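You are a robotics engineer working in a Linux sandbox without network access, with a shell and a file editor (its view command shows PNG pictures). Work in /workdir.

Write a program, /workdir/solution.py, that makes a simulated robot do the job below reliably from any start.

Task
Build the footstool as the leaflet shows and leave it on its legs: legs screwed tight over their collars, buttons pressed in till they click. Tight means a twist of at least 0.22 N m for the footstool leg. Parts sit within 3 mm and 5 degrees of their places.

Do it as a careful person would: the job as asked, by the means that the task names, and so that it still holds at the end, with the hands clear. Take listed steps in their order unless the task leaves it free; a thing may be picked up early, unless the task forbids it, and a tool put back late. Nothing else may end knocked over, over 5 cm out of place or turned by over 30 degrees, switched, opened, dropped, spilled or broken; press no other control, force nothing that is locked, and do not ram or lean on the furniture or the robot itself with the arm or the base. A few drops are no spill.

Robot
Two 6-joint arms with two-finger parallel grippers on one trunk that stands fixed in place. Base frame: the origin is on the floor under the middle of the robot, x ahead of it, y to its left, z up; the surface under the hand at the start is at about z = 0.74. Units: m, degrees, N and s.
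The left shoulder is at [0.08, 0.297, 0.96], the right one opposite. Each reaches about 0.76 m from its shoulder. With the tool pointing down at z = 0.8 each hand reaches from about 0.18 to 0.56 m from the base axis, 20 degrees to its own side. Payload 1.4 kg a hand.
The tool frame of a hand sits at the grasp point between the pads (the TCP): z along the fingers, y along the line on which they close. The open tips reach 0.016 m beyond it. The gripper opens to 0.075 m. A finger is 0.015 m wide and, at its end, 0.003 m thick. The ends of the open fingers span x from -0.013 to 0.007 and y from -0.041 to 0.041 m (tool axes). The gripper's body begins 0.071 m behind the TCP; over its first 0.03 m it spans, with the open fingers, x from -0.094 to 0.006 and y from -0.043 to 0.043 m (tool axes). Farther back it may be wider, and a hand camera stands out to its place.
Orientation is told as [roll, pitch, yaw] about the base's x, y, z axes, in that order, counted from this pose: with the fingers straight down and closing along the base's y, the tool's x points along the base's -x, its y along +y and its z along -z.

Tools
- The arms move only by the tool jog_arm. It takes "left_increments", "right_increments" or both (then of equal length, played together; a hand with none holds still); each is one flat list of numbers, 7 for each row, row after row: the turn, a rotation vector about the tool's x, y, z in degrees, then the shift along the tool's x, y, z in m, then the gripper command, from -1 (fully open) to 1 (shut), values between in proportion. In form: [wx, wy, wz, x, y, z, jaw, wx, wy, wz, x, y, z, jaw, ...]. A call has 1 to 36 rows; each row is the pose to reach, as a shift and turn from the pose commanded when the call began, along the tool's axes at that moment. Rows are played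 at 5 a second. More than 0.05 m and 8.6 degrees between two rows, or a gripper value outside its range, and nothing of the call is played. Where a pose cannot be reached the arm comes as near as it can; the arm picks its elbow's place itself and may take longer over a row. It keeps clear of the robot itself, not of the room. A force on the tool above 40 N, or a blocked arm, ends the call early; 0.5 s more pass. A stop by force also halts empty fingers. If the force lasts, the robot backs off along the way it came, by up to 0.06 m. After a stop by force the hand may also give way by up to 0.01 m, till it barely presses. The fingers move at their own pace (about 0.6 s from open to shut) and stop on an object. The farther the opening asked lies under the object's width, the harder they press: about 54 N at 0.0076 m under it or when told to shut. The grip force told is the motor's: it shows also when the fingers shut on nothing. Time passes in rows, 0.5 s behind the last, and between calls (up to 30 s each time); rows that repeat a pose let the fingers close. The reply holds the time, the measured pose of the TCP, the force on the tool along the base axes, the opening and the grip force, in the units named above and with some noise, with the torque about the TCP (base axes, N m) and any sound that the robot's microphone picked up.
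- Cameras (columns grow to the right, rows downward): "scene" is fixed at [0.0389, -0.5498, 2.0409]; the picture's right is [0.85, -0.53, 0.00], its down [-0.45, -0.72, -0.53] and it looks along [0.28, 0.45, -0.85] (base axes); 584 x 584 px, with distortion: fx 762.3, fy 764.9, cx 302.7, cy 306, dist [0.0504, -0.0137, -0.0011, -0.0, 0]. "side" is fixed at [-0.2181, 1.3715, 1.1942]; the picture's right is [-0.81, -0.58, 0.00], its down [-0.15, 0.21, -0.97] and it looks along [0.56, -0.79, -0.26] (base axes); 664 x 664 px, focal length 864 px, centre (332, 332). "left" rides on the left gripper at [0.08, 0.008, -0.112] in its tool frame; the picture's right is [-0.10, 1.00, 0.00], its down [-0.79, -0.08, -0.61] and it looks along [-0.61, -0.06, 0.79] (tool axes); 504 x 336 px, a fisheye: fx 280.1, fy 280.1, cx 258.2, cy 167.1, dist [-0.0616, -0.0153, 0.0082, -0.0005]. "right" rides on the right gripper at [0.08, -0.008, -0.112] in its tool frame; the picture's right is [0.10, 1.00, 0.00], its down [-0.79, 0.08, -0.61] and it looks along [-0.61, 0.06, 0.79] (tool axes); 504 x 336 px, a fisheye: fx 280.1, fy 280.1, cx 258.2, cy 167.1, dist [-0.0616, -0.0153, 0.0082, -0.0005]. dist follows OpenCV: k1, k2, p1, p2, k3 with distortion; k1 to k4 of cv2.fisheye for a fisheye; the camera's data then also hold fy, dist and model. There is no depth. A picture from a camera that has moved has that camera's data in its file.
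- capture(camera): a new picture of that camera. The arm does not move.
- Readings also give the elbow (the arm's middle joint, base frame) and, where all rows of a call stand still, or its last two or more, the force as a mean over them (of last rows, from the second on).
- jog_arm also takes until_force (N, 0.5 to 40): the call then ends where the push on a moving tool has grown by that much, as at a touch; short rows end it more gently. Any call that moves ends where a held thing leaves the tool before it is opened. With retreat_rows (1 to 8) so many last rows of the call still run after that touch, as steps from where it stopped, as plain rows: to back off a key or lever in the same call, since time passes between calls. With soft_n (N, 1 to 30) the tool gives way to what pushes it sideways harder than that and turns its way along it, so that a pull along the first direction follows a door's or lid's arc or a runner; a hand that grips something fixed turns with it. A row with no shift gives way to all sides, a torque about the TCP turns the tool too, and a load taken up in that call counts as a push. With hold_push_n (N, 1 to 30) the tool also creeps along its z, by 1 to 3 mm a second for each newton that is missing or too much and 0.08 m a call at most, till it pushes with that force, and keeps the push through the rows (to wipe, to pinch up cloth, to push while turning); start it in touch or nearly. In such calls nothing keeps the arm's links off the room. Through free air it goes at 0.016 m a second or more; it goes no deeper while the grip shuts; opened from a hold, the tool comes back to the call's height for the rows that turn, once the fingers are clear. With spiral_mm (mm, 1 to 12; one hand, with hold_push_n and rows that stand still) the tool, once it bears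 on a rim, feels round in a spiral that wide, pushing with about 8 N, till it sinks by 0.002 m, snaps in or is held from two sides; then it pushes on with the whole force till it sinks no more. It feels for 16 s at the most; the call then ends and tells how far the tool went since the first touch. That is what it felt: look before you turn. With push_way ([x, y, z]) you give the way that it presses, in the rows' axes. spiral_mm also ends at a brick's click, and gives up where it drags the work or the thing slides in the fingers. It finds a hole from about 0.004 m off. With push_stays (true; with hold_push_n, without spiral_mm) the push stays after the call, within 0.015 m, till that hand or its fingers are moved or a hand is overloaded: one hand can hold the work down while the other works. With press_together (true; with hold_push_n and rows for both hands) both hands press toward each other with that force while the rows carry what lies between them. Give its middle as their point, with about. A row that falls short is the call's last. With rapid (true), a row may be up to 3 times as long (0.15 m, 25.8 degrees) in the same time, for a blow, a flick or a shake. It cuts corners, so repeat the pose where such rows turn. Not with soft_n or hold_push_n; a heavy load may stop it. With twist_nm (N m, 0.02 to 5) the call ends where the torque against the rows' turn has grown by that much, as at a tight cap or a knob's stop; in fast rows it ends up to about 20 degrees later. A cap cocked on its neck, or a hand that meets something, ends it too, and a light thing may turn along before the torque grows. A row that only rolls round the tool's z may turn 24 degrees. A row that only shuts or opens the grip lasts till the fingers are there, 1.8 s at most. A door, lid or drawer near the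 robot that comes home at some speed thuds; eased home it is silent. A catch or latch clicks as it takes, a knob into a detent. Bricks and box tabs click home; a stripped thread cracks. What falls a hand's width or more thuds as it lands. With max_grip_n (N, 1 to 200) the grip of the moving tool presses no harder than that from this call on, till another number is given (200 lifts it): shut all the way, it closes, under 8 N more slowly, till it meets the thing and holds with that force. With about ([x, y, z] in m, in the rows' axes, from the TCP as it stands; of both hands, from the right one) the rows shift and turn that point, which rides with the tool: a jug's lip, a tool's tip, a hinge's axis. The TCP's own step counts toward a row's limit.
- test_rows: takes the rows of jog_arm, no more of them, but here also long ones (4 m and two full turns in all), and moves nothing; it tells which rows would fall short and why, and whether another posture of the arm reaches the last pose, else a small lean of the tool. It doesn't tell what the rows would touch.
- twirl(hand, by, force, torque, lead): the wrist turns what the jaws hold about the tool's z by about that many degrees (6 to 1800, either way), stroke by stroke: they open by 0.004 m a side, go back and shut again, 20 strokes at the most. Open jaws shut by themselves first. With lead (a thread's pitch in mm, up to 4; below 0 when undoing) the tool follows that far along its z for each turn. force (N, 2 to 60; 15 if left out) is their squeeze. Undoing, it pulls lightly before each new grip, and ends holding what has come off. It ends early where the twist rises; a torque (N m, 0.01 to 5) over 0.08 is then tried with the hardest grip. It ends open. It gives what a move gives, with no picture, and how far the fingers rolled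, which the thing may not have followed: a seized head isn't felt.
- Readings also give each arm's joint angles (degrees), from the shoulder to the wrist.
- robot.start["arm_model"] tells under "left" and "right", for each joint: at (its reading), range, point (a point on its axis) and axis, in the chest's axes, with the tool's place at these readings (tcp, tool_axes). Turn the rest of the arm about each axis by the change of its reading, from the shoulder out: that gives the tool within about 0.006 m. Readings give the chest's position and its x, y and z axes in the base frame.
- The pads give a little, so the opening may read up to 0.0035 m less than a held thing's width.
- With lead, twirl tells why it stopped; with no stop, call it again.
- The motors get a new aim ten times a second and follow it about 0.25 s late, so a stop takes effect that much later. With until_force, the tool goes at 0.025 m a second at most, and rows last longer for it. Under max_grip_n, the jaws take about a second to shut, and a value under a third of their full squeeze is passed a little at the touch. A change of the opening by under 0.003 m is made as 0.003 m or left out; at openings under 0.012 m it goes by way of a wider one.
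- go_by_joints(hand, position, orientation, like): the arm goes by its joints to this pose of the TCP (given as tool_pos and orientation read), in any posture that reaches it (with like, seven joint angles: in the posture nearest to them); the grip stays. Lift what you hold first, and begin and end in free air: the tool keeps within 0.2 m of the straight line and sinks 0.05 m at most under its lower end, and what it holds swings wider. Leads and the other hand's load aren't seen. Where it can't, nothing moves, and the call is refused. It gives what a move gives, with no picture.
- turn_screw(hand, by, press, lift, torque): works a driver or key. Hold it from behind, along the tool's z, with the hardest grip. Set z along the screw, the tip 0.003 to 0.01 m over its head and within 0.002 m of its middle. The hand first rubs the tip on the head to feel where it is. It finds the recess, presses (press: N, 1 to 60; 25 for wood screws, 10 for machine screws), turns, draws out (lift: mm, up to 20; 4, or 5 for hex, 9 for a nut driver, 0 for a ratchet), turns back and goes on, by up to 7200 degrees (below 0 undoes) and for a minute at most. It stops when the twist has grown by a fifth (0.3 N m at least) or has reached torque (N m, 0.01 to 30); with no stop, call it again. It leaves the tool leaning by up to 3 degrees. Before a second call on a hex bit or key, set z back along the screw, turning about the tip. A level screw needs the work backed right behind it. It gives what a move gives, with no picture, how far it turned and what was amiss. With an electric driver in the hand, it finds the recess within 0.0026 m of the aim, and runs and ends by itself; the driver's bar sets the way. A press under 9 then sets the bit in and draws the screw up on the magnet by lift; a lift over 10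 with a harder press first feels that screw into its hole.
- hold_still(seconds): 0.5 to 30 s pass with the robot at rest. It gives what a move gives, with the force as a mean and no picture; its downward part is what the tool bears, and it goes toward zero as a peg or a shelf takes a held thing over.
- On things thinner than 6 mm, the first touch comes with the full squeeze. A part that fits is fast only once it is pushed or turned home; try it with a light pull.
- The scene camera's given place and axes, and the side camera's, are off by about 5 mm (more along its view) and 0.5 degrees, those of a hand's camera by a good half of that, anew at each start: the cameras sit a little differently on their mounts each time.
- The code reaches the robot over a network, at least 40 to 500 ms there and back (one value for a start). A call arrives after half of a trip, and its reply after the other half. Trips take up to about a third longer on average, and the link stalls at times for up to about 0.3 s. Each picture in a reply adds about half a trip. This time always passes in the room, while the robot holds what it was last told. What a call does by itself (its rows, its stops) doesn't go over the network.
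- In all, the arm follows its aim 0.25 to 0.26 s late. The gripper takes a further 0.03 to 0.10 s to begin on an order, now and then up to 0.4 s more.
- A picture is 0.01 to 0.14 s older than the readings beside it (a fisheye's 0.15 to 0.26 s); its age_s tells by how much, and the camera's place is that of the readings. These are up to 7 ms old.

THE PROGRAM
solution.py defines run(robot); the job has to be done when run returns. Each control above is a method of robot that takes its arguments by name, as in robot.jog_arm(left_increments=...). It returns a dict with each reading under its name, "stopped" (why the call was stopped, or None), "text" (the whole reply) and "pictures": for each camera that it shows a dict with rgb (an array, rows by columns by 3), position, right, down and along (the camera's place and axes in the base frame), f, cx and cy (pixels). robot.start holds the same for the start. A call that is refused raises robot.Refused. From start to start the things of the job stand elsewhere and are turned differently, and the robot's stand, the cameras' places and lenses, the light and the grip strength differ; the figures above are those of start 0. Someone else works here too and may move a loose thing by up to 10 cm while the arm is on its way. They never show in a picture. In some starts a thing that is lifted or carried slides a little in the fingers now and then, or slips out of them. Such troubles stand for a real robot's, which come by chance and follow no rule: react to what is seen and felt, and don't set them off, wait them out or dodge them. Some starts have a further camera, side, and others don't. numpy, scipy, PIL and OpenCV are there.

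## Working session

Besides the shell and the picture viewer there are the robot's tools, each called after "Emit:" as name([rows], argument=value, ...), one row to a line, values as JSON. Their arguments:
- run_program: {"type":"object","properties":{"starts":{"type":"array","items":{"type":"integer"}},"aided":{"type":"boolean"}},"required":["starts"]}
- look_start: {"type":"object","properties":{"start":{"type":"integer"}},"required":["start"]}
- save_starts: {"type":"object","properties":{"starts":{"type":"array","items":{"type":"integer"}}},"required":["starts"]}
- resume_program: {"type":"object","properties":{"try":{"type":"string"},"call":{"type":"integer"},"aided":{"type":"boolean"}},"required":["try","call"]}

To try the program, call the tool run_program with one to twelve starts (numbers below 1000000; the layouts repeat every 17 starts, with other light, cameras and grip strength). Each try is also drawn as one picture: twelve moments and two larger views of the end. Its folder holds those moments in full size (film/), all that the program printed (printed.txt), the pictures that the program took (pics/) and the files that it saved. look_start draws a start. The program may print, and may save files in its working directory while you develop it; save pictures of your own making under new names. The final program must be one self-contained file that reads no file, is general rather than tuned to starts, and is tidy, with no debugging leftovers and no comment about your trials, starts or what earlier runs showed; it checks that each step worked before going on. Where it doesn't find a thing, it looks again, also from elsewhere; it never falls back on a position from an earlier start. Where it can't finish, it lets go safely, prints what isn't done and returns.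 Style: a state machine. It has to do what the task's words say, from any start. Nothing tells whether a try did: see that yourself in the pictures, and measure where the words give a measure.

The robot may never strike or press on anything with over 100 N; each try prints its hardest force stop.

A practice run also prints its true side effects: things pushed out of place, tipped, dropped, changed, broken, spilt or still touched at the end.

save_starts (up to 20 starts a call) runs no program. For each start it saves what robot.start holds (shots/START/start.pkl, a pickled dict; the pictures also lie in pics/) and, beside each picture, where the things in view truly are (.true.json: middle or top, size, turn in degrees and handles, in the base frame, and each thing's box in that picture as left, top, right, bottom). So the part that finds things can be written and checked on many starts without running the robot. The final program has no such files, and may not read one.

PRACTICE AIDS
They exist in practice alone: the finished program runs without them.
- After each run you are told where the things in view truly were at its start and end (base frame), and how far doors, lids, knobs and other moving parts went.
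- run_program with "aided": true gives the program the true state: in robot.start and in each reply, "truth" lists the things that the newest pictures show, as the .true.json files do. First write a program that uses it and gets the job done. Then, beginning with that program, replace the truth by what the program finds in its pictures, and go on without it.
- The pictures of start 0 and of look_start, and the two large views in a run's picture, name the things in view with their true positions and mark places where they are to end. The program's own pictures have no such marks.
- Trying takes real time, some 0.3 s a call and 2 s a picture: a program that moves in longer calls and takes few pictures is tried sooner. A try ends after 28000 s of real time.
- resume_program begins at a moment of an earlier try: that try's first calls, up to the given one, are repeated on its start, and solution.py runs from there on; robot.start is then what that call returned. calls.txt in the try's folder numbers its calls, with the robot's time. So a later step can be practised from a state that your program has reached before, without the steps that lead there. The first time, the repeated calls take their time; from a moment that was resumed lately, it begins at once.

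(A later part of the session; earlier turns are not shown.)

```bash
cd /workdir/dev && cat src/60_handle.py
```

```text
# ---------------------------------------------------------------- taking hold and letting go

TIP = 19 * DEG


def tipping(shape, T, back, angle=TIP):
    """The motion that raises a resting part on the side that lies this way, while its far edge stays down."""
    R = Rotation.from_rotvec(angle * cross(back, Z)).as_matrix()
    corners = carry(T, shape.corners)
    heel = corners[(R[..., 2, :] @ corners.T).argmin(-1)]
    return pose(heel * [1, 1, 0] + corners[:, 2].min() * Z - (R @ heel[..., None])[..., 0], R)


class Grasp(NamedTuple):
    """Poses of a hand in a part's frame: before it shuts, once it is shut, and where it comes from and goes back to."""
    open: np.ndarray
    shut: np.ndarray
    entry: np.ndarray

    def at(self, T):
        return Grasp(*(T @ hand for hand in self))

    def pick(self, index):
        return Grasp(*(hands[index] for hands in self))

    @property
    def back(self):
        return unit((self.entry - self.open)[..., :3, 3])


class Grasps:
    """The ways to hold a kind of part: a row for each way, a column for each like turn of the part."""

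    def __init__(self, shape, turns, opening, squeeze, mass, lift, centre=np.zeros(3)):
        self.shape, self.turns, self.opening, self.squeeze = shape, pose(R=turns), opening, squeeze
        self.weight, self.lift, self.centre = -9.81 * mass * Z, lift, centre
        self.all = Grasp(*np.zeros((3, 0, len(turns), 4, 4)))
        self.widths = self.costs = self.fitting_costs = np.zeros(0)
        self.bulky = shape in (STOOL, PAD)

    def add(self, grasp, width, cost, fitting_cost=0.0):
        self.all = Grasp(*(np.vstack([old, [new]]) for old, new in zip(self.all, grasp.at(self.turns))))
        self.widths, self.costs = np.r_[self.widths, width], np.r_[self.costs, cost]
        self.fitting_costs = np.r_[self.fitting_costs, fitting_cost]

    def nip(self, width, level, pitches, by_tips=True, at=np.eye(4), skew=0.0, cost=0.0, fitting_cost=0.0, swing=0.0):
        """Nip at a level, or with the fingers' lowest corner on it, tilted about the closing line."""
        for pitch in np.array(pitches) * DEG:
            rise = by_tips * 0.007 * (np.cos(pitch) + abs(np.sin(pitch)))
            T = pose((level + rise) * Z - ry(pitch) @ NIP, ry(pitch))
            entry = moved(at @ shifted(T, self.lift * Z), np.r_[0, 0, 0, swing * X])
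            self.add(Grasp(at @ pose(R=rz(skew)) @ T, at @ T, entry), width, cost + pitch ** 2 + max(pitch, 0),
                     fitting_cost + 4 * ramp(abs(pitch), 28 * DEG, 55 * DEG))
        return self

    def placed(self, grasp, T):
        """A grasp's poses with the part at this pose. Small parts, however they lie, are taken from above."""
        hands = grasp.at(T)
        return hands if self.bulky else hands._replace(entry=shifted(hands.open, self.lift * Z))

    def stages(self, grasp, T, aim):
        """The hand's poses, empty and laden, where the part is to be "taken" from a pose, or "put" or "fitted" there."""
        hands = self.placed(grasp, T)
        empty = hands.open if aim == "taken" or aim == "put" and self.shape is PAD else hands.shut
        laden, entries = hands.shut, [hands.entry]
        if self.bulky and aim != "fitted":
            laden = tipping(self.shape, T, hands.back) @ laden
            if self.shape is PAD:
                entries = [shifted(hands.entry, up * Z) for up in (4 * MM, 0.04, 0.08)]
            else:
                empty = tipping(self.shape, T, hands.back, TIP / 2) @ empty
        return [shifted(empty, 4 * MM * Z), *entries], [shifted(laden, up * Z) for up in (4 * MM, 0.035)]

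    def strain(self, arm, grasp, empty, laden):
        """A cost for stages near the joints' limits; infinite out of reach."""
        centres = (inv(grasp.shut) @ np.r_[self.centre, 1])[..., :3]
        others = [stiff(arm, T) for T in empty[1:]] + [stiff(arm, T, self.weight, centres) for T in laden[1 - self.bulky:]]
        return stiff(arm, empty[0]) + np.max(others, 0)

    def cramped(self, space, grasp, T, aim):
        """A cost for grasps that come near the joints' limits or other things; infinite if they are barred."""
        empty, laden = self.stages(grasp, T, aim)
        costs = self.strain(space.arm, grasp, empty, laden) + 20 * empty[0][..., 2, 1] ** 2 * (not self.bulky)
        for stage in empty + laden * self.bulky:
            some = np.isfinite(costs)
            room = space.room(space.arm.reach(stage[some]), self.opening, load=False)
            costs[some] += np.where(room > 1.5 * MM, 4 * ramp(room, 5 * MM, 0), np.inf)
        return costs


def rail_grasps(shape):
    """The frame is held across a long rail, from below. Between its legs the hand has little play;
    then the rail may also be held from its outer edge or its top."""
    grasps = Grasps(shape, END_FOR_END, 0.06, 200, *((0.68, 0.04) if shape is FRAME else (1.1, 0.05, -0.022 * Z)))
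    for R in END_FOR_END:
        below = pose(0.08 * Y, rx(np.pi) @ R)
        if shape is FRAME:
            grasps.nip(0.04, -0.0105, PITCHES[:-3], at=below)
        else:
            for pitch, aside in ((10, -0.018), (15, -0.03)):
                grasps.nip(0.04, -0.0105, [pitch], at=below @ pose(aside * X), cost=-40 * aside, swing=TIP)
            grasps.nip(0.025, -0.034, PITCHES[:-2], at=pose(0.1 * Y, rx(-np.pi / 2) @ R), swing=TIP)
            grasps.nip(0.04, -0.016, PITCHES[:-2], at=pose(0.08 * Y, R))
    return grasps


def slat_grasps():
    """A slat is held across its width. Fingers that come askew turn it straight as they shut."""
    grasps = Grasps(SLAT, END_FOR_END, 0.07, 200, 0.04, 0.04)
    for along, skew, _ in grid([-0.06, -0.03, 0, 0.03, 0.06], [-32, 0, 32], [0]):
        grasps.nip(0.04, -0.004, PITCHES, at=pose(along * Y, rz(np.pi / 2)), skew=skew * DEG,
                   cost=(along / 0.04) ** 2 + (skew / 20) ** 2)
    return grasps


def edge_grasps(depth):
    """The pad is held by an edge, with one finger slid this deep into the gap that its dowels leave."""
    def hand(pitch, slant, roll, aside, opening, level):
        R = ry(pitch * DEG) @ rx(slant * DEG) @ rz(roll * DEG)
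        tips = grid(both(0.007), [(opening / 2 + 0.003) * np.sign(roll)], [-0.016]) @ R.T
        return pose([depth, aside, level] - np.r_[tips[:, :2].mean(0), tips[:, 2].min()], R)

    grasps = Grasps(PAD, END_FOR_END, OPEN, 200, 0.5, depth + 0.028)
    for side, asides, cost in ((pose(-0.1495 * X), [-0.06, 0, 0.06], 1.0),
                               (pose(-0.11 * Y, rz(np.pi / 2)), [-0.1, -0.06, 0, 0.06, 0.1], 0.0)):
        for slant, roll, aside in grid(np.arange(-50, 51, 10), both(90), asides):
            for pitch, steep in ((-71, 0), (-65, 3)):
                T = hand(pitch, slant, roll, aside, OPEN, -0.0295)
                grasp = Grasp(T, hand(-90, slant, roll, aside, 0.047, -0.0265), shifted(T, -grasps.lift * X))
                grasps.add(grasp.at(side), 0.047, cost + steep + (slant / 40) ** 2 + (aside / 0.065) ** 2)
    return grasps


PITCHES = (40, 30, 20, 10, 0, -10, -20, -28, -35, -40, -44, -48, -52)
GRASPS = {grasps.shape: grasps for grasps in (
    Grasps(COLLAR, ALL_ROUND, 0.056, 30, 0.05, 0.035).nip(0.042, -0.0027, PITCHES),
    Grasps(BUTTON, ALL_ROUND, 0.04, 25, 0.005, 0.035).nip(0.026, -0.0065, PITCHES + (-56,))
    .nip(0.026, 0, (-110, -90, -70, 70, 90, 110), False, fitting_cost=np.inf)
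    .nip(0.026, -0.0027, (40, 20, 0, -20, -40, -48), at=pose(R=rx(np.pi)), cost=1, fitting_cost=np.inf),
    Grasps(LEG, ALL_ROUND, 0.047, 30, 0.07, 0.05).nip(0.032, 0.003, PITCHES, False)
    .nip(0.028, 0.04, (0, -20, -40, -52, -60, -68, -75), False, cost=0.3, fitting_cost=np.inf)
    .nip(0.032, 0.003, (-125, -105, -87, -68, 55, 70, 87, 105, 125), False, cost=0.3, fitting_cost=np.inf),
    slat_grasps(), rail_grasps(FRAME), rail_grasps(STOOL), edge_grasps(0.021))}
IN_HAND = np.r_[1.5 * MM, 0.7 * MM, 1.5 * MM, 1.2 * DEG, 3 * DEG, 1.2 * DEG]
RELAY_COST = 1.5


class Move(NamedTuple):
    """A part is taken by a hand with a grasp; if it has to be passed on, it is put down at a stop."""
    cost: float
    part: Part = None
    arm: Arm = None
    grasp: Grasp = None
    width: float = None
    stop: np.ndarray = None


def least(costs):
    return min(grasps.min() for grasps in costs.values())


def cheapest(moves):
    return min(moves, key=lambda move: move.cost, default=Move(np.inf))


class Handler(Scout):
    """Picks parts up, passes them from hand to hand by way of the table, and puts them in place."""

    def holds(self, part, T, aim="taken", among=None, but=()):
        """For each arm, the cost of each grasp of the part, were it at this pose; infinite where among is."""
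        grasps, costs = GRASPS[part.shape], {}
        for arm in self.arms:
            space = Space(self.world, arm, [part, *but] + self.world.of(SLAT) * (part.shape is PAD), alone=True)
            own = grasps.costs / 2 + (grasps.fitting_costs if aim == "fitted" else 0)
            rows = np.isfinite(own if among is None else own + among[arm].min(1))
            costs[arm] = np.full(grasps.all.open.shape[:2], np.inf)
            if rows.any():
                costs[arm][rows] = own[rows, None] + grasps.cramped(space, grasps.all.pick(rows), T, aim)
        return costs

    def fits(self, part, T):
        return self.holds(part, shifted(T, 0.024 * Z * (part.shape is PAD)), "fitted")

    def link(self, part, start, end):
        """The best move between two poses, given the costs of the grasps at each."""
        moves, grasps = [], GRASPS[part.shape]
        for arm in self.arms:
            costs = start[arm] + end[arm].min(1)[:, None]
            costs = costs + part.mishaps * self.dice.uniform(0.5, 1.5, costs.shape)
            best = np.unravel_index(costs.argmin(), costs.shape)
            moves.append(Move(costs[best], part, arm, grasps.all.pick(best), grasps.widths[best[0]]))
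        return cheapest(moves)

    def free_spots(self, part, arms, shunned=(), size=None):
        """Poses in which the part could stand on the table, the roomiest and handiest for these arms first."""
        world = self.world
        spots = CHART[::5, ::5].reshape(-1, 3) + 0.008 * Z
        spots = spots[world.table.distance(spots) < -0.035]
        size = size or norm(part.shape.corners[:, :2]).max()
        costs = 0.5 * norm(spots - part.place) + ramp(world.table.distance(spots), -0.09, -0.035)
        for shape, T in [*world.bodies(part), *world.fixtures, *shunned]:
            height = carry(T, shape.corners)[:, 2].max() - TABLE
            room = prism(carry(T, shape.corners), 0, 2).distance(spots) - size
            costs += np.where(room > 0.016, 1.5 * ramp(room, 0.045 + 0.4 * min(height, 0.15), 0.01), np.inf)
        for arm in arms:
            out = norm((spots - ROOT[arm.side])[:, :2])
            costs += np.where(out < 0.67, 3 * ramp(out, 0.42, 0.67) ** 2 + 2 * ramp(out, 0.28, 0.18), np.inf)
        for _ in range(30):
            if not np.isfinite(costs.min()):
                return
            spot = spots[costs.argmin()]
            costs[norm(spots - spot) < 0.04] = np.inf
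            yield pose([*spot[:2], TABLE - part.shape.corners[:, 2].min()], rz(heading(part.pose)))

    def plan(self, part, goal):
        """The next move that takes the part toward a pose, directly if that can be done."""
        start, end = self.holds(part, part.pose), self.fits(part, goal)
        moves = [self.link(part, start, end)]
        giver, taker = (min(self.arms, key=lambda arm: costs[arm].min()) for costs in (start, end))
        if moves[0].cost > start[giver].min() + end[taker].min() + RELAY_COST + 1 + part.mishaps:
            for stop in self.free_spots(part, {giver, taker}):
                first = self.link(part, start, self.holds(part, stop, "put", start))
                if np.isfinite(first.cost):
                    cost = first.cost + RELAY_COST + self.link(part, self.holds(part, stop, among=end), end).cost
                    moves += [first._replace(cost=cost, stop=stop)] * bool(np.isfinite(cost))
                if len(moves) > 3:
                    break
        if cheapest(moves).cost > 18 and lean(part.pose) > 20 * DEG and np.isfinite(start[giver].min()):
            moves.append(self.tumble(part, giver, start))
        return cheapest(moves)

    def tumble(self, part, arm, start):
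        """A move that stands a fallen part up, or lays it so that it can be stood up, or at least more nearly."""
        moves, grasps = [], GRASPS[part.shape]
        for spot in islice(self.free_spots(part, [arm], size=part.shape.radius), 0, 12, 3):
            standing = self.holds(part, spot, "put")
            moves.append(self.link(part, start, standing)._replace(stop=spot))
            for lie in (lie for lie in LIES if lie.shape is part.shape and 0 < lie.tilt < 100):
                for stop in shifted(grasps.turns[::4] @ lie.poses[0], [*spot[:2, 3], TABLE]):
                    move = self.link(part, start, self.holds(part, stop, "put", start))
                    if np.isfinite(move.cost):
                        onward = self.link(part, self.holds(part, stop, among=standing), standing).cost
                        moves.append(move._replace(cost=move.cost + min(onward + 2, 10 + 4 * lean(stop)), stop=stop))
        move = cheapest(moves)
        return move._replace(cost=move.cost + 4)

    def fetch(self, parts, goal):
        """Get one of these parts into a hand that can take it to the goal. Gives that arm."""
        for _ in range(6):
            parts = sorted(parts, key=lambda part: norm(part.place - goal[:3, 3]) + 0.2 * part.mishaps)
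            move = Move(np.inf)
            for part in parts:
                move = cheapest([move, self.plan(part, goal)])
                if move.cost < 7:
                    break
            if move.cost > 7 and self.make_room(move.part or parts[0]):
                continue
            if not np.isfinite(move.cost):
                break
            print("fetch", move.part, move.arm.side, "cost %.1f" % move.cost, "pitch %.0f" % (lean(move.grasp.open) / DEG), move.stop is not None and move.stop[:3, 3])  # DEV
            self.pick(move)
            if move.stop is None:
                return move.arm
            self.put_down(move.arm, move.stop)
            parts = [move.part]
        raise Trouble(f"no hand can bring the {parts[0]} to its place")

    def shift(self, move):
        print("shift", move.part, move.arm.side, "cost %.1f" % move.cost, "pitch %.0f" % (lean(move.grasp.open) / DEG), move.stop[:3, 3], "%.0f" % (heading(move.stop) / DEG))  # DEV
        self.pick(move)
        self.put_down(move.arm, move.stop)

    def make_room(self, part):
        """Move a loose neighbour away if it badly hinders the best grasp of a part. Tells whether it did."""
        small = [other for other in self.world.parts
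                 if other is not part and other.bearer is None and other.shape.radius < 0.1]
        free = self.holds(part, part.pose, but=small)
        if not least(free) + 2.5 < least(self.holds(part, part.pose)) + part.mishaps:
            return False
        move = self.link(part, free, free)
        middles, radii = arm_balls(move.arm, move.arm.reach(part.pose @ move.grasp.open)[None], OPEN)
        rooms = {other: room_around(middles, radii, [(other.shape, other.pose)])[0] for other in small}
        shunned = [obstacle(prism(middles[0, :-LINK_COUNT], 0, 1))]
        return any(rooms[other] < 0.015 and self.put_aside(other, shunned) for other in sorted(small, key=rooms.get))

    def put_aside(self, part, shunned):
        """Move a part to a free spot outside the shunned bodies. Tells whether that could be done."""
        start = self.holds(part, part.pose)
        arm = min(self.arms, key=lambda arm: start[arm].min())
        if np.isfinite(start[arm].min()):
            for stop in self.free_spots(part, [arm], shunned):
                move = self.link(part, start, self.holds(part, stop, "put", start))
                if np.isfinite(move.cost):
                    self.shift(move._replace(stop=stop))
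                    return True
        return False

    def pick(self, move):
        """Look at the part from close by, go to it, shut the fingers on it and lift it."""
        world, arm, part, grasps = self.world, move.arm, move.part, GRASPS[move.part.shape]
        part.mishaps += 1
        hands = grasps.placed(move.grasp, part.pose)
        self.travel(arm, shifted(hands.entry, 0.012 * (1 - hands.back[2]) * Z), grasps.opening)
        self.make_sure(arm, part)
        self.close_in(arm, part.pose @ move.grasp.open, (grasps.lift - 0.022) * hands.back, 5 * MM * (part.shape is PAD))
        if part.shape is BUTTON and self.look(arm, part):
            arm.nudge(NIP, carry(part.pose @ move.grasp.open, NIP), MM)
        arm.move, arm.origin, arm.heard = move, part.pose, []
        if part.shape is PAD:
            self.scoop(move, hands.back)
        arm.grip(0, max_grip_n=grasps.squeeze)
        print("grip", arm.opening, arm.reply[arm.side + "_grip_force"])  # DEV
        if abs(arm.opening + 1.5 * MM - move.width) > 4.5 * MM:
            world.put(part, None, arm.origin, RESTING)
            raise Trouble(f"the fingers missed the {part}")
        if np.allclose(move.grasp.open, move.grasp.shut):
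            T = shifted(part.pose, -(inv(arm.pose) @ part.pose @ move.grasp.shut)[1, 3] * arm.pose[:3, 1])
        else:
            T = arm.pose @ inv(move.grasp.shut)
        world.put(part, arm, T, np.zeros(6))
        world.belief.forget(part, IN_HAND)
        arm.held, arm.burden_at = part, carry(part.local, grasps.centre)
        self.bear(arm, 0.8 * grasps.weight)
        arm.glide(shifted(arm.pose, 0.035 * Z), 0.012 * arm.pace(), burden=grasps.weight, partly=True)
        print("lifted", gap(arm.origin, part.pose) / U6, arm.force, arm.sag / DEG)  # DEV
        self.check_hold(arm)
        print("seen", gap(arm.origin, part.pose) / U6)  # DEV
        part.mishaps -= 1

    def make_sure(self, arm, part):
        if not self.look(arm, part):
            self.lose(part)
            raise Trouble(f"the {part} is not where it should be")

    def bear(self, arm, burden):
        """Take up a weight or give it up, little by little, without moving."""
        rows = int(norm(burden - arm.burden) / 1.5)
        if rows:
            arm.follow([arm.posture] * rows, burden=burden, free=False, rest=0)

    def scoop(self, move, back):
        """With one finger under the pad's edge, tip the pad until it lies flat on that finger."""
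        move.arm.burden_at = NIP
        move.part.local = tipping(PAD, move.part.pose, back) @ move.part.pose
        T = shifted(move.part.pose @ move.grasp.shut, -0.014 * Z - 0.008 * back)
        move.arm.glide(T, 0.006, burden=0.45 * GRASPS[PAD].weight, free=False, partly=True)

    def close_in(self, arm, T, off, bearing):
        """Take the open fingers to a grasp, taking aim once more this far short of it. They may bear on the table."""
        arm.glide(shifted(T, off))
        if unit(off)[2] > 0.7:
            arm.nudge(NIP, carry(T, NIP), 1.5 * MM)
        else:
            arm.settle(shifted(T, off), 1.5 * MM)
        if bearing:
            self.lower(arm, bearing)
        arm.glide(shifted(arm.pose, arm.miss(T) @ unit(off) * unit(off) - bearing * Z), 0.008, free=False)
        if norm(arm.miss(T) @ T[:3, :3] * [1, 0.5, 1]) > 2 * MM:
            arm.glide(shifted(T, -bearing * Z), free=False)
        print("grasp miss", arm.miss(T) / MM)  # DEV

    def see_hold(self, arm, *others):
        """See how the part sits in the fingers, where it may have slid. Tells whether that could be seen."""
        part, world = arm.held, self.world
        if part.shape.taper:
            low, high, wide, narrow = part.shape.taper
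            slid = np.interp(arm.opening / 2, [narrow, wide], [high, low]) - carry(inv(part.local), NIP)[2]
            if slid > 0.008:
                part.local = part.local @ pose(-slid * Z)
                world.doubt(part, 4 * SLID)
        self.look(arm, part, *others)
        match = self.view.seen.get(part, 0.6 if part in self.view.missed else 1)
        if match < 0.8:
            swung = arm.pose @ pose(NIP, ry(np.array([0, -14, 14, -30, 30]) * DEG)) @ shifted(part.local, -NIP)
            sunk = np.arange(0, min(0.045, part.shape.radius), 0.008)
            guesses = np.vstack([shifted(swung, -by * Z) for by in sunk])
            world.find_again(self.view, part, guesses, 3 * SLID, match + 0.1)
            print("slid", match, self.view.seen.get(part), gap(inv(arm.move.grasp.shut), part.local) / U6, arm.opening)  # DEV
        return part not in self.view.missed

    def check_hold(self, arm, *bearer):
        """Make sure that the part is still held well, and that its bearer-to-be is there."""
        part = arm.held
        for _ in range(2):
            if self.see_hold(arm, *bearer) and all(self.view.seen.keys() & {one, *self.world.family(one)} for one in bearer):
                if bearer and norm(carry(inv(part.local), NIP) - carry(arm.move.grasp.shut, NIP)) > 0.022:
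                    raise Trouble(f"the {part} has slid far in the fingers")
                return
        raise Trouble(f"the {part} or its place is not seen as expected")

    def present_grasp(self, arm):
        return arm.move.grasp.at(inv(arm.move.grasp.shut @ arm.held.local))

    def best_turn(self, arm, T, aim="fitted"):
        """Of the poses in which the held part looks as at this one, the one that the hand reaches best."""
        part, grasps = arm.held, GRASPS[arm.held.shape]
        turned = self.present_grasp(arm).at(grasps.turns)
        costs = grasps.cramped(Space(self.world, arm, alone=True), turned, T, aim)
        costs += 0.1 * np.nan_to_num(np.abs(arm.reach(T @ turned.shut) - arm.posture)[:, 5])
        if not np.isfinite(costs.min()):
            raise Trouble(f"as it sits in the hand, the {part} cannot be brought to {np.round(T[:3, 3], 3)}")
        return T @ grasps.turns[costs.argmin()]

    def put_down(self, arm, T):
        """Stand the held part on the table. A hand that holds it from one side lets the far side touch first."""
        part, T = arm.held, self.best_turn(arm, T, "put")
        back = GRASPS[part.shape].placed(self.present_grasp(arm), T).back
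        landing = tipping(part.shape, T, back) @ T
        self.travel(arm, shifted(landing, 0.03 * Z) @ inv(part.local))
        seen = self.see_hold(arm)
        if seen:
            above = shifted(landing, (0.008 + 0.04 * part.shape.radius) * Z)
            arm.glide(above @ inv(part.local), 0.012 * arm.pace(), partly=True)
        height = np.inf
        while 1.5 * MM < part.place[2] - landing[2, 3] < height - 2.5 * MM:
            height = part.place[2] - landing[2, 3]
            self.lower(arm, min(height + MM, 0.012))
        print("put down", gap(landing, part.pose) / U6, arm.force)  # DEV
        if seen and part.place[2] - landing[2, 3] > 0.011 + 0.01 * part.mishaps:
            self.last_known.append(T[:3, 3] * [1, 1, 0] + TABLE * Z)
            raise Trouble(f"something lies in the way of the {part}")
        T = moved(T, gap(landing, part.pose) * [1, 1, 0, 0, 0, 1])
        if GRASPS[part.shape].bulky:
            self.let_down(arm, T, back)
        else:
            self.release(arm, None, T, RESTING)

    def let_down(self, arm, T, back):
        """Tip a bulky part into its resting pose as far as the hand can go along, and let it sink the rest."""
        part, grasps, hands = arm.held, GRASPS[arm.held.shape], self.present_grasp(arm).at(T)
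        self.bear(arm, 0.3 * grasps.weight)
        arc = arm.reach(np.array([tipping(part.shape, T, back, angle) for angle in np.linspace(TIP, 0, 14)]) @ hands.shut)
        count = int(np.cumprod(Space(self.world, arm).room(arc, grasps.opening, load=False) > 0).sum())
        arm.follow([arm.posture, *arc[1:count]], burden=np.zeros(3), free=False)
        print("let down", count, gap(T, part.pose) / U6, arm.force)  # DEV
        arm.held = None
        self.world.put(part, None, T, RESTING * [2, 2, 2, 1, 1, 1])
        for opening in np.linspace(arm.opening, grasps.opening, 4)[1:]:
            arm.grip(opening)
        arm.glide(shifted(arm.pose, arm.miss(hands.open)), 0.005, free=False, partly=True)
        arm.glide(shifted(arm.pose, 0.025 * back), 0.008, free=False, partly=True)
        arm.glide(hands.entry, 0.008, free=False, partly=True)
        self.make_sure(arm, part)
        print("released", gap(T, part.pose) / U6)  # DEV

    def hover(self, arm, bearer, seat, height):
        """Bring the held part's lowest point exactly over its seat, going by what the camera shows."""
        part = arm.held
        T = shifted(bearer.pose @ seat, height * Z) @ inv(part.local)
        arm.glide(T, 0.006)
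        arm.settle(T, point=carry(part.local, part.shape.foot))
        self.check_hold(arm, bearer)
        print("in hand", part.local[:3, 3] / MM, "lean %.1f" % (lean(part.pose) / DEG))  # DEV
        arm.nudge(carry(part.local, part.shape.foot), carry(bearer.pose @ seat, part.shape.foot))

    def lower(self, arm, by):
        arm.glide(shifted(arm.pose, -by * Z), 0.003, free=False, partly=True)

    def feel_in(self, arm, T, rim):
        """Bear lightly on the rim and rub across the hole till the part sinks. Tells whether it has."""
        part = arm.held
        goal = carry(T, part.shape.foot) + (rim - 6 * MM) * Z
        self.lower(arm, carry(part.pose, part.shape.foot)[2] - goal[2])
        beyond, last = 0.0, np.zeros(3)
        for strokes_left in range(7)[::-1]:
            way = goal - carry(part.pose, part.shape.foot)
            print("  feel", -way / MM, arm.force)  # DEV
            beyond = min(beyond + 2.5 * MM, 0.011) if norm(way - last) < 1.5 * MM else 5 * MM
            if way[2] > -2.5 * MM or norm(way[:2]) > 0.012 or not strokes_left:
                return way[2] > -2.5 * MM and norm(way[:2]) < 5 * MM
            ahead, last = unit((way + self.dice.normal(0, 0.4 * MM, 3)) * [1, 1, 0]), way
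            stroke = np.arange(0, norm(way[:2]) + beyond, 1.5 * MM)[:, None] * ahead + way * Z
            arm.follow(arm.reach(shifted(arm.pose, stroke)), free=False)

    def insert(self, arm, bearer, seat, rim, rest=0.0):
        """Lower the held part past a rim this high over its seat, down to where it comes to rest."""
        part = arm.held
        seat = inv(bearer.pose) @ self.best_turn(arm, bearer.pose @ seat)
        self.travel(arm, shifted(bearer.pose @ seat, (rim + 0.02) * Z) @ inv(part.local))
        self.check_hold(arm, bearer)
        for _ in range(4):
            self.hover(arm, bearer, seat, rim + 3.5 * MM)
            sunk = self.feel_in(arm, bearer.pose @ seat, rim)
            self.world.doubt(bearer.bearer or bearer, 0.5 * NUDGED)
            if sunk:
                self.lower(arm, part.place[2] - (bearer.pose @ seat)[2, 3] - rest)
                print("lowered", gap(bearer.pose @ seat, part.pose) / U6, arm.force)  # DEV
                if part.place[2] - (bearer.pose @ seat)[2, 3] < rim - 4.5 * MM:
                    return shifted(bearer.pose @ seat, rest * Z)
            self.world.doubt(part, SLID)
            arm.glide(shifted(arm.pose, 0.01 * Z))
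        raise Trouble(f"the {part} does not go in")

    def release(self, arm, bearer, T, spread):
        """Open the fingers and draw them off; the part stays at this pose, give or take."""
        self.bear(arm, np.zeros(3))
        arm.follow([arm.posture], burden=np.zeros(3), free=False, rest=0)
        part, arm.held = arm.held, None
        self.world.put(part, bearer, T, spread)
        arm.grip(arm.opening + 0.014)
        self.rise(arm, GRASPS[part.shape].lift)
        if not self.look(arm, part) or bearer and norm((part.place - T[:3, 3])[:2]) > 3.5 * MM:
            self.lose(part)
            raise Trouble(f"the {part} did not stay where it was put")
        print("released", gap(T, part.pose) / U6)  # DEV
```

```bash
cd /workdir/dev && cat src/70_turn.py src/75_pad.py src/90_job.py
```

```text
# ---------------------------------------------------------------- moving the frame and turning it over

ON_ITS_SIDE = 86.1 * DEG


def stretch(T, points, side="left"):
    """How far an arm has to reach for these points of a part, for each pose of it."""
    places = points @ np.swapaxes(T[..., :3, :3], -1, -2) + T[..., None, :3, 3]
    return norm((places - ROOT[side])[..., :2])


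class Siting:
    """Finds where to set the frame or the stool down next, and how to hold it on the way."""

    def __init__(self, handler, part):
        self.handler, self.world, self.part = handler, handler.world, part
        self.grasps = GRASPS[part.shape]
        self.start = handler.holds(part, part.pose)
        self.top_only, self.edge_only = ({arm: np.where(self.grasps.all.back[:, :1] @ side > 0.5, 0, np.inf)
                                          for arm in handler.arms} for side in (Z, Y))

    def stands(self, roll):
        """Free poses on the table with this roll, and a cost for how crowded and hard to reach each is."""
        cells, steps = CHART[::4, ::4], 4 * CELL * np.arange(-22, 23)
        taken = np.float64(self.world.table.distance(cells) > 0)
        for shape, T in self.world.bodies(self.part, *self.world.family(self.part)) + self.world.fixtures:
            under = prism(carry(T, shape.corners), 0, 2).distance(cells) < 6 * MM
            taken += under * max(1, 40 / (1 + under.sum()))
        poses, costs = [], []
        for R in rz(np.arange(0, 360 if roll % np.pi else 180, 7.5) * DEG) @ rx(roll):
            corners = self.part.shape.corners @ R.T
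            apart = prism(corners, -1, 1).distance(grid(steps, steps, [0])).reshape(len(steps), -1)
            cost = cv2.filter2D(taken, -1, 100.0 * (apart < 0.012) + 0.01 * ramp(apart, 0.06, 0.015))[::2, ::2]
            poses.append(pose(cells[::2, ::2][cost < 3] - corners[:, 2].min() * Z, R))
            costs.append(cost[cost < 3])
        poses, costs = np.vstack(poses), np.concatenate(costs)
        costs += self.reach_costs(poses, self.start, "put")
        return poses[np.isfinite(costs)], costs[np.isfinite(costs)]

    def reach_costs(self, poses, start, aim):
        """For each of these poses of one roll, what the best grasp costs by the joints' limits alone, and at the start."""
        costs, grasps = np.full(len(poses), np.inf), self.grasps
        for arm in self.handler.arms * bool(len(poses)):
            rows = start[arm].min(1) + grasps.costs / 2
            for row, turn in np.ndindex(grasps.all.open.shape[:2]):
                grasp = grasps.all.pick((row, turn))
                if np.isfinite(rows[row]) and (poses[0] @ grasp.open)[2, 3] > poses[0, 2, 3] - 0.04:
                    stages = ([poses @ (inv(poses[0]) @ T) for T in hands] for hands in grasps.stages(grasp, poses[0], aim))
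                    costs = np.minimum(costs, rows[row] + grasps.strain(arm, grasp, *stages))
        return costs

    def choose(self, poses, costs, outlook, count):
        """Weigh so many unlike poses, the likeliest first. Gives the best move for which there is a way."""
        moves = []
        for _ in range(4 * count):
            if len(moves) < count and np.isfinite(costs).any():
                T = poses[costs.argmin()]
                move = self.handler.link(self.part, self.start, self.handler.holds(self.part, T, "put", self.start))
                if np.isfinite(move.cost):
                    move = move._replace(cost=move.cost + costs.min() / 2 + outlook(T), stop=T)
                moves += [move] * bool(np.isfinite(move.cost))
                costs[norm((poses - T) @ [0.2, 0, 0, 1]) + norm((poses - T) @ [-0.2, 0, 0, 1]) < 0.06] = np.inf
        self.moves = moves  # DEV
        return next(filter(self.has_way, sorted(moves, key=lambda move: move.cost)[:8]), Move(np.inf))

    def has_way(self, move):
        grasps, space = self.grasps, Space(self.world, move.arm, [self.part], alone=True)
        space.load = carry(inv(move.grasp.shut), self.part.shape.skin)
        space.burden = grasps.weight, carry(inv(move.grasp.shut), grasps.centre)
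        turned = move.grasp.at(grasps.turns)
        last = turned.pick(grasps.cramped(space, turned, move.stop, "put").argmin())
        ends = grasps.stages(move.grasp, self.part.pose, "taken")[1][1], grasps.stages(last, move.stop, "put")[1][1]
        try:
            space.route(*move.arm.reach(np.array(ends)), move.width)
        except Trouble:
            return False
        return True

    def for_screwing(self):
        """A move of the bare frame that brings its bolts within easy reach, if that is worth it."""
        def strain(T):
            out = stretch(T, BOLTS)
            return np.sum(1.5 * ramp(out, 0.44, 0.6) + 2 * ramp(out, 0.3, 0.2), -1)

        poses, costs = self.stands(np.pi)
        move = self.choose(poses, costs + strain(poses), strain, 5)
        return move if move.cost + 0.6 < strain(self.part.pose) else None

    def on_its_side(self):
        """A move that lays the stool on its side, so that a hand gets at the edge of its upper rail."""
        def by_the_edge(T):
            return 2 * least(self.handler.holds(self.part, T, among=self.edge_only))

        poses, costs = self.stands(ON_ITS_SIDE)
        move = self.choose(poses, costs + self.reach_costs(poses, self.edge_only, "taken"), by_the_edge, 40)
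        return move if np.isfinite(move.cost) else None

    def on_its_legs(self):
        """A move that stands the stool where the rest of the job is easiest, if that is worth it."""
        def outlook(T):
            return min(self.rest_of_job(T), np.inf if upright else 12 + least(self.handler.holds(self.part, T, among=self.top_only)))

        upright = lean(self.part.pose) < 3 * DEG
        as_it_is = self.rest_of_job(self.part.pose) if upright else np.inf
        if as_it_is < 7:
            return None
        poses, costs = self.stands(0.0)
        move = self.choose(poses, costs + self.buttoning(poses) + self.padding(poses), outlook, 40)
        return move if move.cost < np.inf and (not upright or self.rest_of_job(move.stop) + 3 < as_it_is) else None

    def padding(self, poses):
        """For each pose of the stool, what it costs by the joints' limits alone to bring the pad there directly."""
        costs, grasps = np.full(len(poses), 10.0), GRASPS[PAD]
        for pad in self.world.of(PAD):
            for arm, start in self.handler.holds(pad, pad.pose).items():
                start = start.min(1) - min(start.min(), 6) / 2
                for row in np.flatnonzero(start < 10)[np.argsort(start[start < 10])][:12]:
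                    for hand in grasps.all.shut[row]:
                        T = poses @ shifted(SEATS[PAD][0] @ hand, 0.03 * Z)
                        costs = np.minimum(costs, start[row] + 2 * stiff(arm, T, grasps.weight, inv(hand)[:3, 3]))
        return costs

    def buttoning(self, T):
        """A cost for poses of the stool with far-off button holes, or with buttons close by its legs."""
        out = np.minimum(stretch(T, PAD.holes), stretch(T, PAD.holes, "right") + 0.03)
        buttons = np.array([button.pose[:, 3] for button in self.world.of(BUTTON)]).reshape(-1, 4)
        beside = (np.abs(inv(T) @ buttons.T)[..., :2, :] - [[0.15], [0.11]]).max(-2)
        return (np.sum(0.6 * ramp(out, 0.46, 0.6) + 5 * ramp(out, 0.6, 0.64) + ramp(out, 0.27, 0.2), -1)
                + np.sum(3 * ramp(beside, 0.1, 0.02) ** 2, -1))

    def rest_of_job(self, T):
        """What it costs to fit the remaining parts with the stool at this pose."""
        handler, total = self.handler, self.buttoning(T)
        now, self.part.local = self.part.local, T
        self.detail = [total]  # DEV
        for shape, detour in ((SLAT, RELAY_COST), (PAD, 12)):
            for part in [part for part in self.world.of(shape) if part.bearer is None]:
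                start = handler.holds(part, part.pose)
                total += np.mean([min(handler.link(part, start, end).cost, min(least(start), 8) + min(least(end), 30) + detour)
                                  for end in (handler.fits(part, T @ seat) for seat in SEATS[shape])])
                self.detail.append(total)  # DEV
        self.part.local = now
        return total


# ---------------------------------------------------------------- fitting the pad

class Padding:
    """Sets the held pad's dowels into the frame's holes, while the other hand's camera looks on."""

    TILT = 1.5 * DEG

    def __init__(self, handler, arm, stool):
        self.handler, self.world, self.arm, self.pad, self.stool = handler, handler.world, arm, arm.held, stool
        lifted = handler.best_turn(arm, shifted(stool.pose @ SEATS[PAD][0], 0.024 * Z))
        self.seat = inv(stool.pose) @ shifted(lifted, -0.024 * Z)
        tips = DOWELS + PAD.foot
        self.dowel = tips[(carry(self.pad.pose, tips) @ self.back(self.pad.pose)).argmin()]

    def back(self, T):
        return self.arm.move.grasp.at(T).back

    def over_seat(self, height, tilt=0.0):
        """The hand's pose with the pad's far dowel this high over its seat, and the near side raised by a tilt."""
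        T = shifted(self.stool.pose @ self.seat, height * Z)
        tip = carry(T, self.dowel)
        return pose(tip, rot(tilt * cross(self.back(T), Z))) @ shifted(T, -tip) @ inv(self.pad.local)

    def post_watcher(self):
        handler, T = self.handler, self.stool.pose @ self.seat
        hand = arm_balls(self.arm, self.arm.reach(self.over_seat(0.03))[None], OPEN)[0][0, :-LINK_COUNT]
        shunned = [(PAD, shifted(T, 0.05 * Z)), obstacle(prism(hand, TABLE, T[2, 3] + 0.1))]
        watcher, post = handler.vantage(T[:3, 3] + 0.02 * Z, 0.16, shunned=shunned)
        handler.travel(watcher, post, OPEN)
        handler.watcher = watcher
        if not handler.look(watcher, self.stool):
            raise Trouble(f"the {self.stool} is not seen as expected")

    def watch(self):
        """Look with both cameras; the pad may droop in the fingers, which only the watcher sees."""
        handler, pad = self.handler, self.pad
        handler.look(self.arm, pad)
        if not handler.look(handler.watcher, pad):
            nip, hinge = carry(self.arm.pose, NIP), cross(self.back(pad.pose), Z)
            guesses = [pose(nip, rot(droop * DEG * hinge)) @ shifted(pad.pose, -nip) for droop in range(-12, 13, 2)]
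            if not self.world.find_again(handler.view, pad, guesses, 2 * SLID):
                raise Trouble(f"the {pad} is not seen as expected")
        print("pad", gap(self.stool.pose @ self.seat, pad.pose) / U6, "in hand", gap(inv(self.arm.move.grasp.shut), pad.local) / U6, self.arm.force, true_gap(self))  # DEV

    def hover(self):
        arm = self.arm
        for height in (0.022, 0.012, 0.012):
            self.watch()
            arm.settle(self.over_seat(height, self.TILT), MM, carry(self.pad.local, self.dowel))

    def rub(self, width):
        """Bear on the far dowel and zigzag across its hole; once it is in, the pad turns about it."""
        arm, start = self.arm, self.over_seat(2 * MM, self.TILT)
        along = unit(start[:3, 2] * [1, 1, 0])
        arm.glide(start, 0.003, burden=0.75 * GRASPS[PAD].weight, free=False)
        print("bearing", gap(self.stool.pose @ self.seat, self.pad.pose) / U6, true_gap(self))  # DEV
        phases = np.linspace(0, 2 * np.pi, 71)[1:, None]
        path = 3 * MM * np.sin(12 * phases) * along + width * np.sin(phases) * cross(Z, along)
        arm.follow(arm.reach(shifted(start, path)), free=False)
        print("rubbed", gap(self.stool.pose @ self.seat, self.pad.pose) / U6, true_gap(self))  # DEV
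        arm.glide(self.over_seat(0.0), 0.003, burden=0.3 * GRASPS[PAD].weight, free=False)
        self.world.doubt(self.stool, NUDGED)

    def run(self):
        arm, pad = self.arm, self.pad
        self.post_watcher()
        self.handler.travel(arm, self.over_seat(0.045))
        for width in (4 * MM, 6 * MM, 5 * MM, 8 * MM):
            self.hover()
            self.rub(width)
            self.watch()
            off = gap(self.stool.pose @ self.seat, pad.pose)
            if off[2] < 5 * MM and norm(off[:2]) < 3 * MM:
                self.handler.release(arm, self.stool, self.stool.pose @ self.seat, 2 * SEATED)
                return
            arm.glide(self.over_seat(0.02), 0.004, burden=GRASPS[PAD].weight)
        raise Trouble(f"the dowels of the {pad} do not go in")


# ---------------------------------------------------------------- the job

class Job(Handler):
    """The state machine. Each state does one step, checks it, and names the state that comes next."""

    PATIENCE = 8

    def run(self, state="survey"):
        setbacks = 0
        while state != "done":
            checkpoint(self, state)  # DEV
            try:
                if setbacks:
                    self.recover()
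                if state != "survey":
                    self.take_stock()
                state, setbacks = getattr(self, "state_" + state)(), 0
            except (Trouble, self.arms[0].robot.Refused) as trouble:
                print(f"{state}: {trouble}")
                setbacks += 1
                if setbacks > self.PATIENCE:
                    return

    @property
    def frame(self):
        return self.loose(next(shape for shape in (FRAME, STOOL, FOOTSTOOL) if self.world.kit[shape]))[0]

    def loose(self, shape):
        """The parts of a shape that are still to be fitted; they are searched for if none is known."""
        if all(part.bearer for part in self.world.of(shape)):
            self.search(shape)
        parts = [part for part in self.world.of(shape) if part.bearer is None]
        if not parts:
            raise Trouble(f"no further {shape.name} is to be seen")
        return parts

    def fitted(self, shape):
        return [part for part in self.world.of(shape) if isinstance(part.bearer, Part)]

    def open_seat(self, shape, bearer):
        """The farthest seat for this shape that is still empty."""
        empty = [seat for seat in SEATS[shape]
                 if all(norm(part.local[:3, 3] - seat[:3, 3]) > 0.02 for part in self.fitted(shape))]
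        return max(empty, default=None,
                   key=lambda seat: min(norm((bearer.pose @ seat)[:3, 3] - root) for root in ROOT.values()))

    def recover(self):
        """Empty the hands and draw them off."""
        self.watcher = None
        for arm in self.arms:
            part = arm.held
            if part and arm.opening < 0.012:
                arm.held, arm.burden = None, np.zeros(3)
                self.lose(part)
            elif part:
                part.mishaps += 1
                self.rise(arm, 0.02)
                self.put_back(arm)
            if Space(self.world, arm).room(arm.posture[None], arm.opening)[0] < 0.015:
                arm.follow([arm.posture], burden=np.zeros(3), free=False, rest=0)
                arm.grip(max(arm.jaw, arm.opening + 0.01))
                self.rise(arm, 0.05)

    def put_back(self, arm):
        """Put the held part down on a free spot, or else where it was taken from."""
        spots = [*self.free_spots(arm.held, [arm])] if arm.held.shape.radius < 0.1 else []
        for spot in spots + [arm.origin]:
            try:
                self.best_turn(arm, spot)
            except Trouble:
                continue
            break
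        self.put_down(arm, spot)

    def take_stock(self):
        """Find again whatever has not been where it was expected."""
        for part in [part for part in self.world.parts if part.misses > 1 and part.bearer is None]:
            self.lose(part)
        if self.last_known:
            self.search(*KIT)

    def state_survey(self):
        self.survey()
        self.loose(FRAME)
        return "clear_bench"

    def state_clear_bench(self):
        """Make room round the frame: the slats wait on the pad, the buttons farther off."""
        world, frame, pad = self.world, self.frame, self.loose(PAD)[0]
        bench = [obstacle(cone(-1, 1, 0.24, 0.24, frame.place))]
        for button in world.of(BUTTON):
            on_collar = any(norm((button.place - collar.place)[:2]) < 0.036 for collar in world.of(COLLAR))
            if (on_collar or norm(button.place - frame.place) < 0.24) and self.put_aside(button, bench):
                return "clear_bench"
        for slat in world.of(SLAT):
            if slat.place[2] < pad.place[2] and self.lay_on(pad, slat):
                return "clear_bench"
        return "collars"

    def lay_on(self, pad, slat):
        """Lay a slat on the pad, well away from the frame. Tells whether that could be done."""
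        start, moves = self.holds(slat, slat.pose), []
        lengthwise = pose(grid([-0.05, 0, 0.05], [-0.075, 0, 0.075], [0.029]), rz(np.pi / 2))
        for stop in pad.pose @ np.vstack([lengthwise, pose(grid(np.linspace(-0.1, 0.1, 6), [0], [0.029]))]):
            if room_around(carry(stop, SLAT.skin)[None], np.zeros(1), self.world.bodies(pad, slat))[0] > 0.03:
                move = self.link(slat, start, self.holds(slat, stop, "put", start))
                crowding = 5 * ramp(norm(stop[:3, 3] - self.frame.place), 0.38, 0.2)
                moves.append(move._replace(cost=move.cost + crowding, stop=stop))
        move = cheapest(moves)
        if np.isfinite(move.cost):
            self.shift(move)
        return np.isfinite(move.cost)

    def state_collars(self):
        frame = self.frame
        seat = self.open_seat(COLLAR, frame)
        if seat is None:
            return "draw_near"
        arm = self.fetch(self.loose(COLLAR), frame.pose @ seat)
        self.release(arm, frame, self.insert(arm, frame, seat, 0.0195), SEATED)
        return "collars"

    def state_draw_near(self):
        move = Siting(self, self.frame).for_screwing()
        if move:
            self.shift(move)
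        return "legs"

    def state_legs(self):
        frame = self.frame
        for leg in self.fitted(LEG):
            if not leg.fast:
                Screwing(self, leg).run()
                return "legs"
        seat = self.open_seat(LEG, frame)
        if seat is None:
            self.world.unite(frame, STOOL)
            return "turn_over"
        arm = self.fetch(self.loose(LEG), frame.pose @ seat)
        self.release(arm, frame, self.insert(arm, frame, seat, 0.012, 4.5 * MM), SEATED)
        return "legs"

    def state_turn_over(self):
        siting, upright = Siting(self, self.frame), lean(self.frame.pose) < 3 * DEG
        move = siting.on_its_legs()
        if upright and not move:
            print("rest", siting.rest_of_job(self.frame.pose), np.diff(siting.detail, prepend=0))  # DEV
            return "slats"
        move = move or Siting(self, self.frame).on_its_side()
        if not move:
            raise Trouble("there is no room to turn the stool over")
        self.shift(move)
        return "turn_over"

    def state_slats(self):
        stool = self.frame
        seat = self.open_seat(SLAT, stool)
        if seat is None:
            return "pad"
        arm = self.fetch(self.loose(SLAT), stool.pose @ seat)
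        self.release(arm, stool, self.insert(arm, stool, seat, 0.012), SEATED)
        return "slats"

    def state_pad(self):
        stool = self.frame
        arm = self.fetch(self.loose(PAD), stool.pose @ SEATS[PAD][0])
        pad = arm.held
        Padding(self, arm, stool).run()
        self.look(self.watcher, pad)
        print("pad lies", gap(SEATS[PAD][0], pad.local) / U6)  # DEV
        self.watcher = None
        self.world.unite(pad, FOOTSTOOL)
        return "buttons"

    def state_buttons(self):
        stool = self.frame
        for button in self.fitted(BUTTON):
            if not button.fast:
                self.thumb(button)
                return "buttons"
        seat = self.open_seat(BUTTON, stool)
        if seat is None:
            return "stand_back"
        arm = self.fetch(self.loose(BUTTON), stool.pose @ seat)
        T = self.insert(arm, stool, seat, 0.011, 2 * MM)
        arm.grip(0, max_grip_n=200)
        arm.held.fast = self.press(arm, carry(arm.held.local, -0.008 * Z), (9, 13, 17))
        self.release(arm, stool, shifted(T, -2 * MM * Z * arm.held.fast), SEATED * [1, 1, 2, 3, 3, 1])
        return "buttons"

    def press(self, arm, point, forces):
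        """Bear down at a point of the hand, harder and harder till there is a click. Tells whether there was."""
        T, arm.burden_at = arm.pose, point
        for force in forces:
            if not arm.clicked():
                arm.follow([arm.reach(T)] * 2, burden=force * Z, free=False)
                print("  press", force, arm.miss(T) / MM, arm.force)  # DEV
        arm.follow([arm.reach(T)] * 2, burden=np.zeros(3), free=False, rest=0)
        return arm.clicked()

    def thumb(self, button):
        """Press a button that stands in its hole home with the shut fingertips."""
        R = np.vstack([ALL_ROUND @ ry(pitch * DEG) for pitch in PITCHES])
        hands = pose(button.place + 0.011 * Z - R @ NIP, R)
        costs = {arm: stiff(arm, shifted(hands, 0.03 * Z)) + stiff(arm, hands) + lean(hands) for arm in self.arms}
        arm = min(self.arms, key=lambda arm: costs[arm].min())
        hand = inv(button.pose) @ hands[costs[arm].argmin()]
        self.travel(arm, shifted(button.pose @ hand, 0.03 * Z), 0.0)
        if not self.look(arm, button):
            self.lose(button)
            raise Trouble(f"the {button} is not in its hole")
        arm.glide(shifted(button.pose @ hand, 5 * MM * Z))
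        arm.nudge(NIP, button.place, MM)
        arm.heard = []
        self.lower(arm, 7 * MM)
        button.mishaps += 1
        button.fast = self.press(arm, NIP - 0.007 * Z, (10, 16, 22, 27)) or button.mishaps > 1
        self.rise(arm, 0.03)

    def state_stand_back(self):
        for arm in self.arms:
            self.park(arm)
        return "done"


def run(robot):
    Job(robot).run()
```

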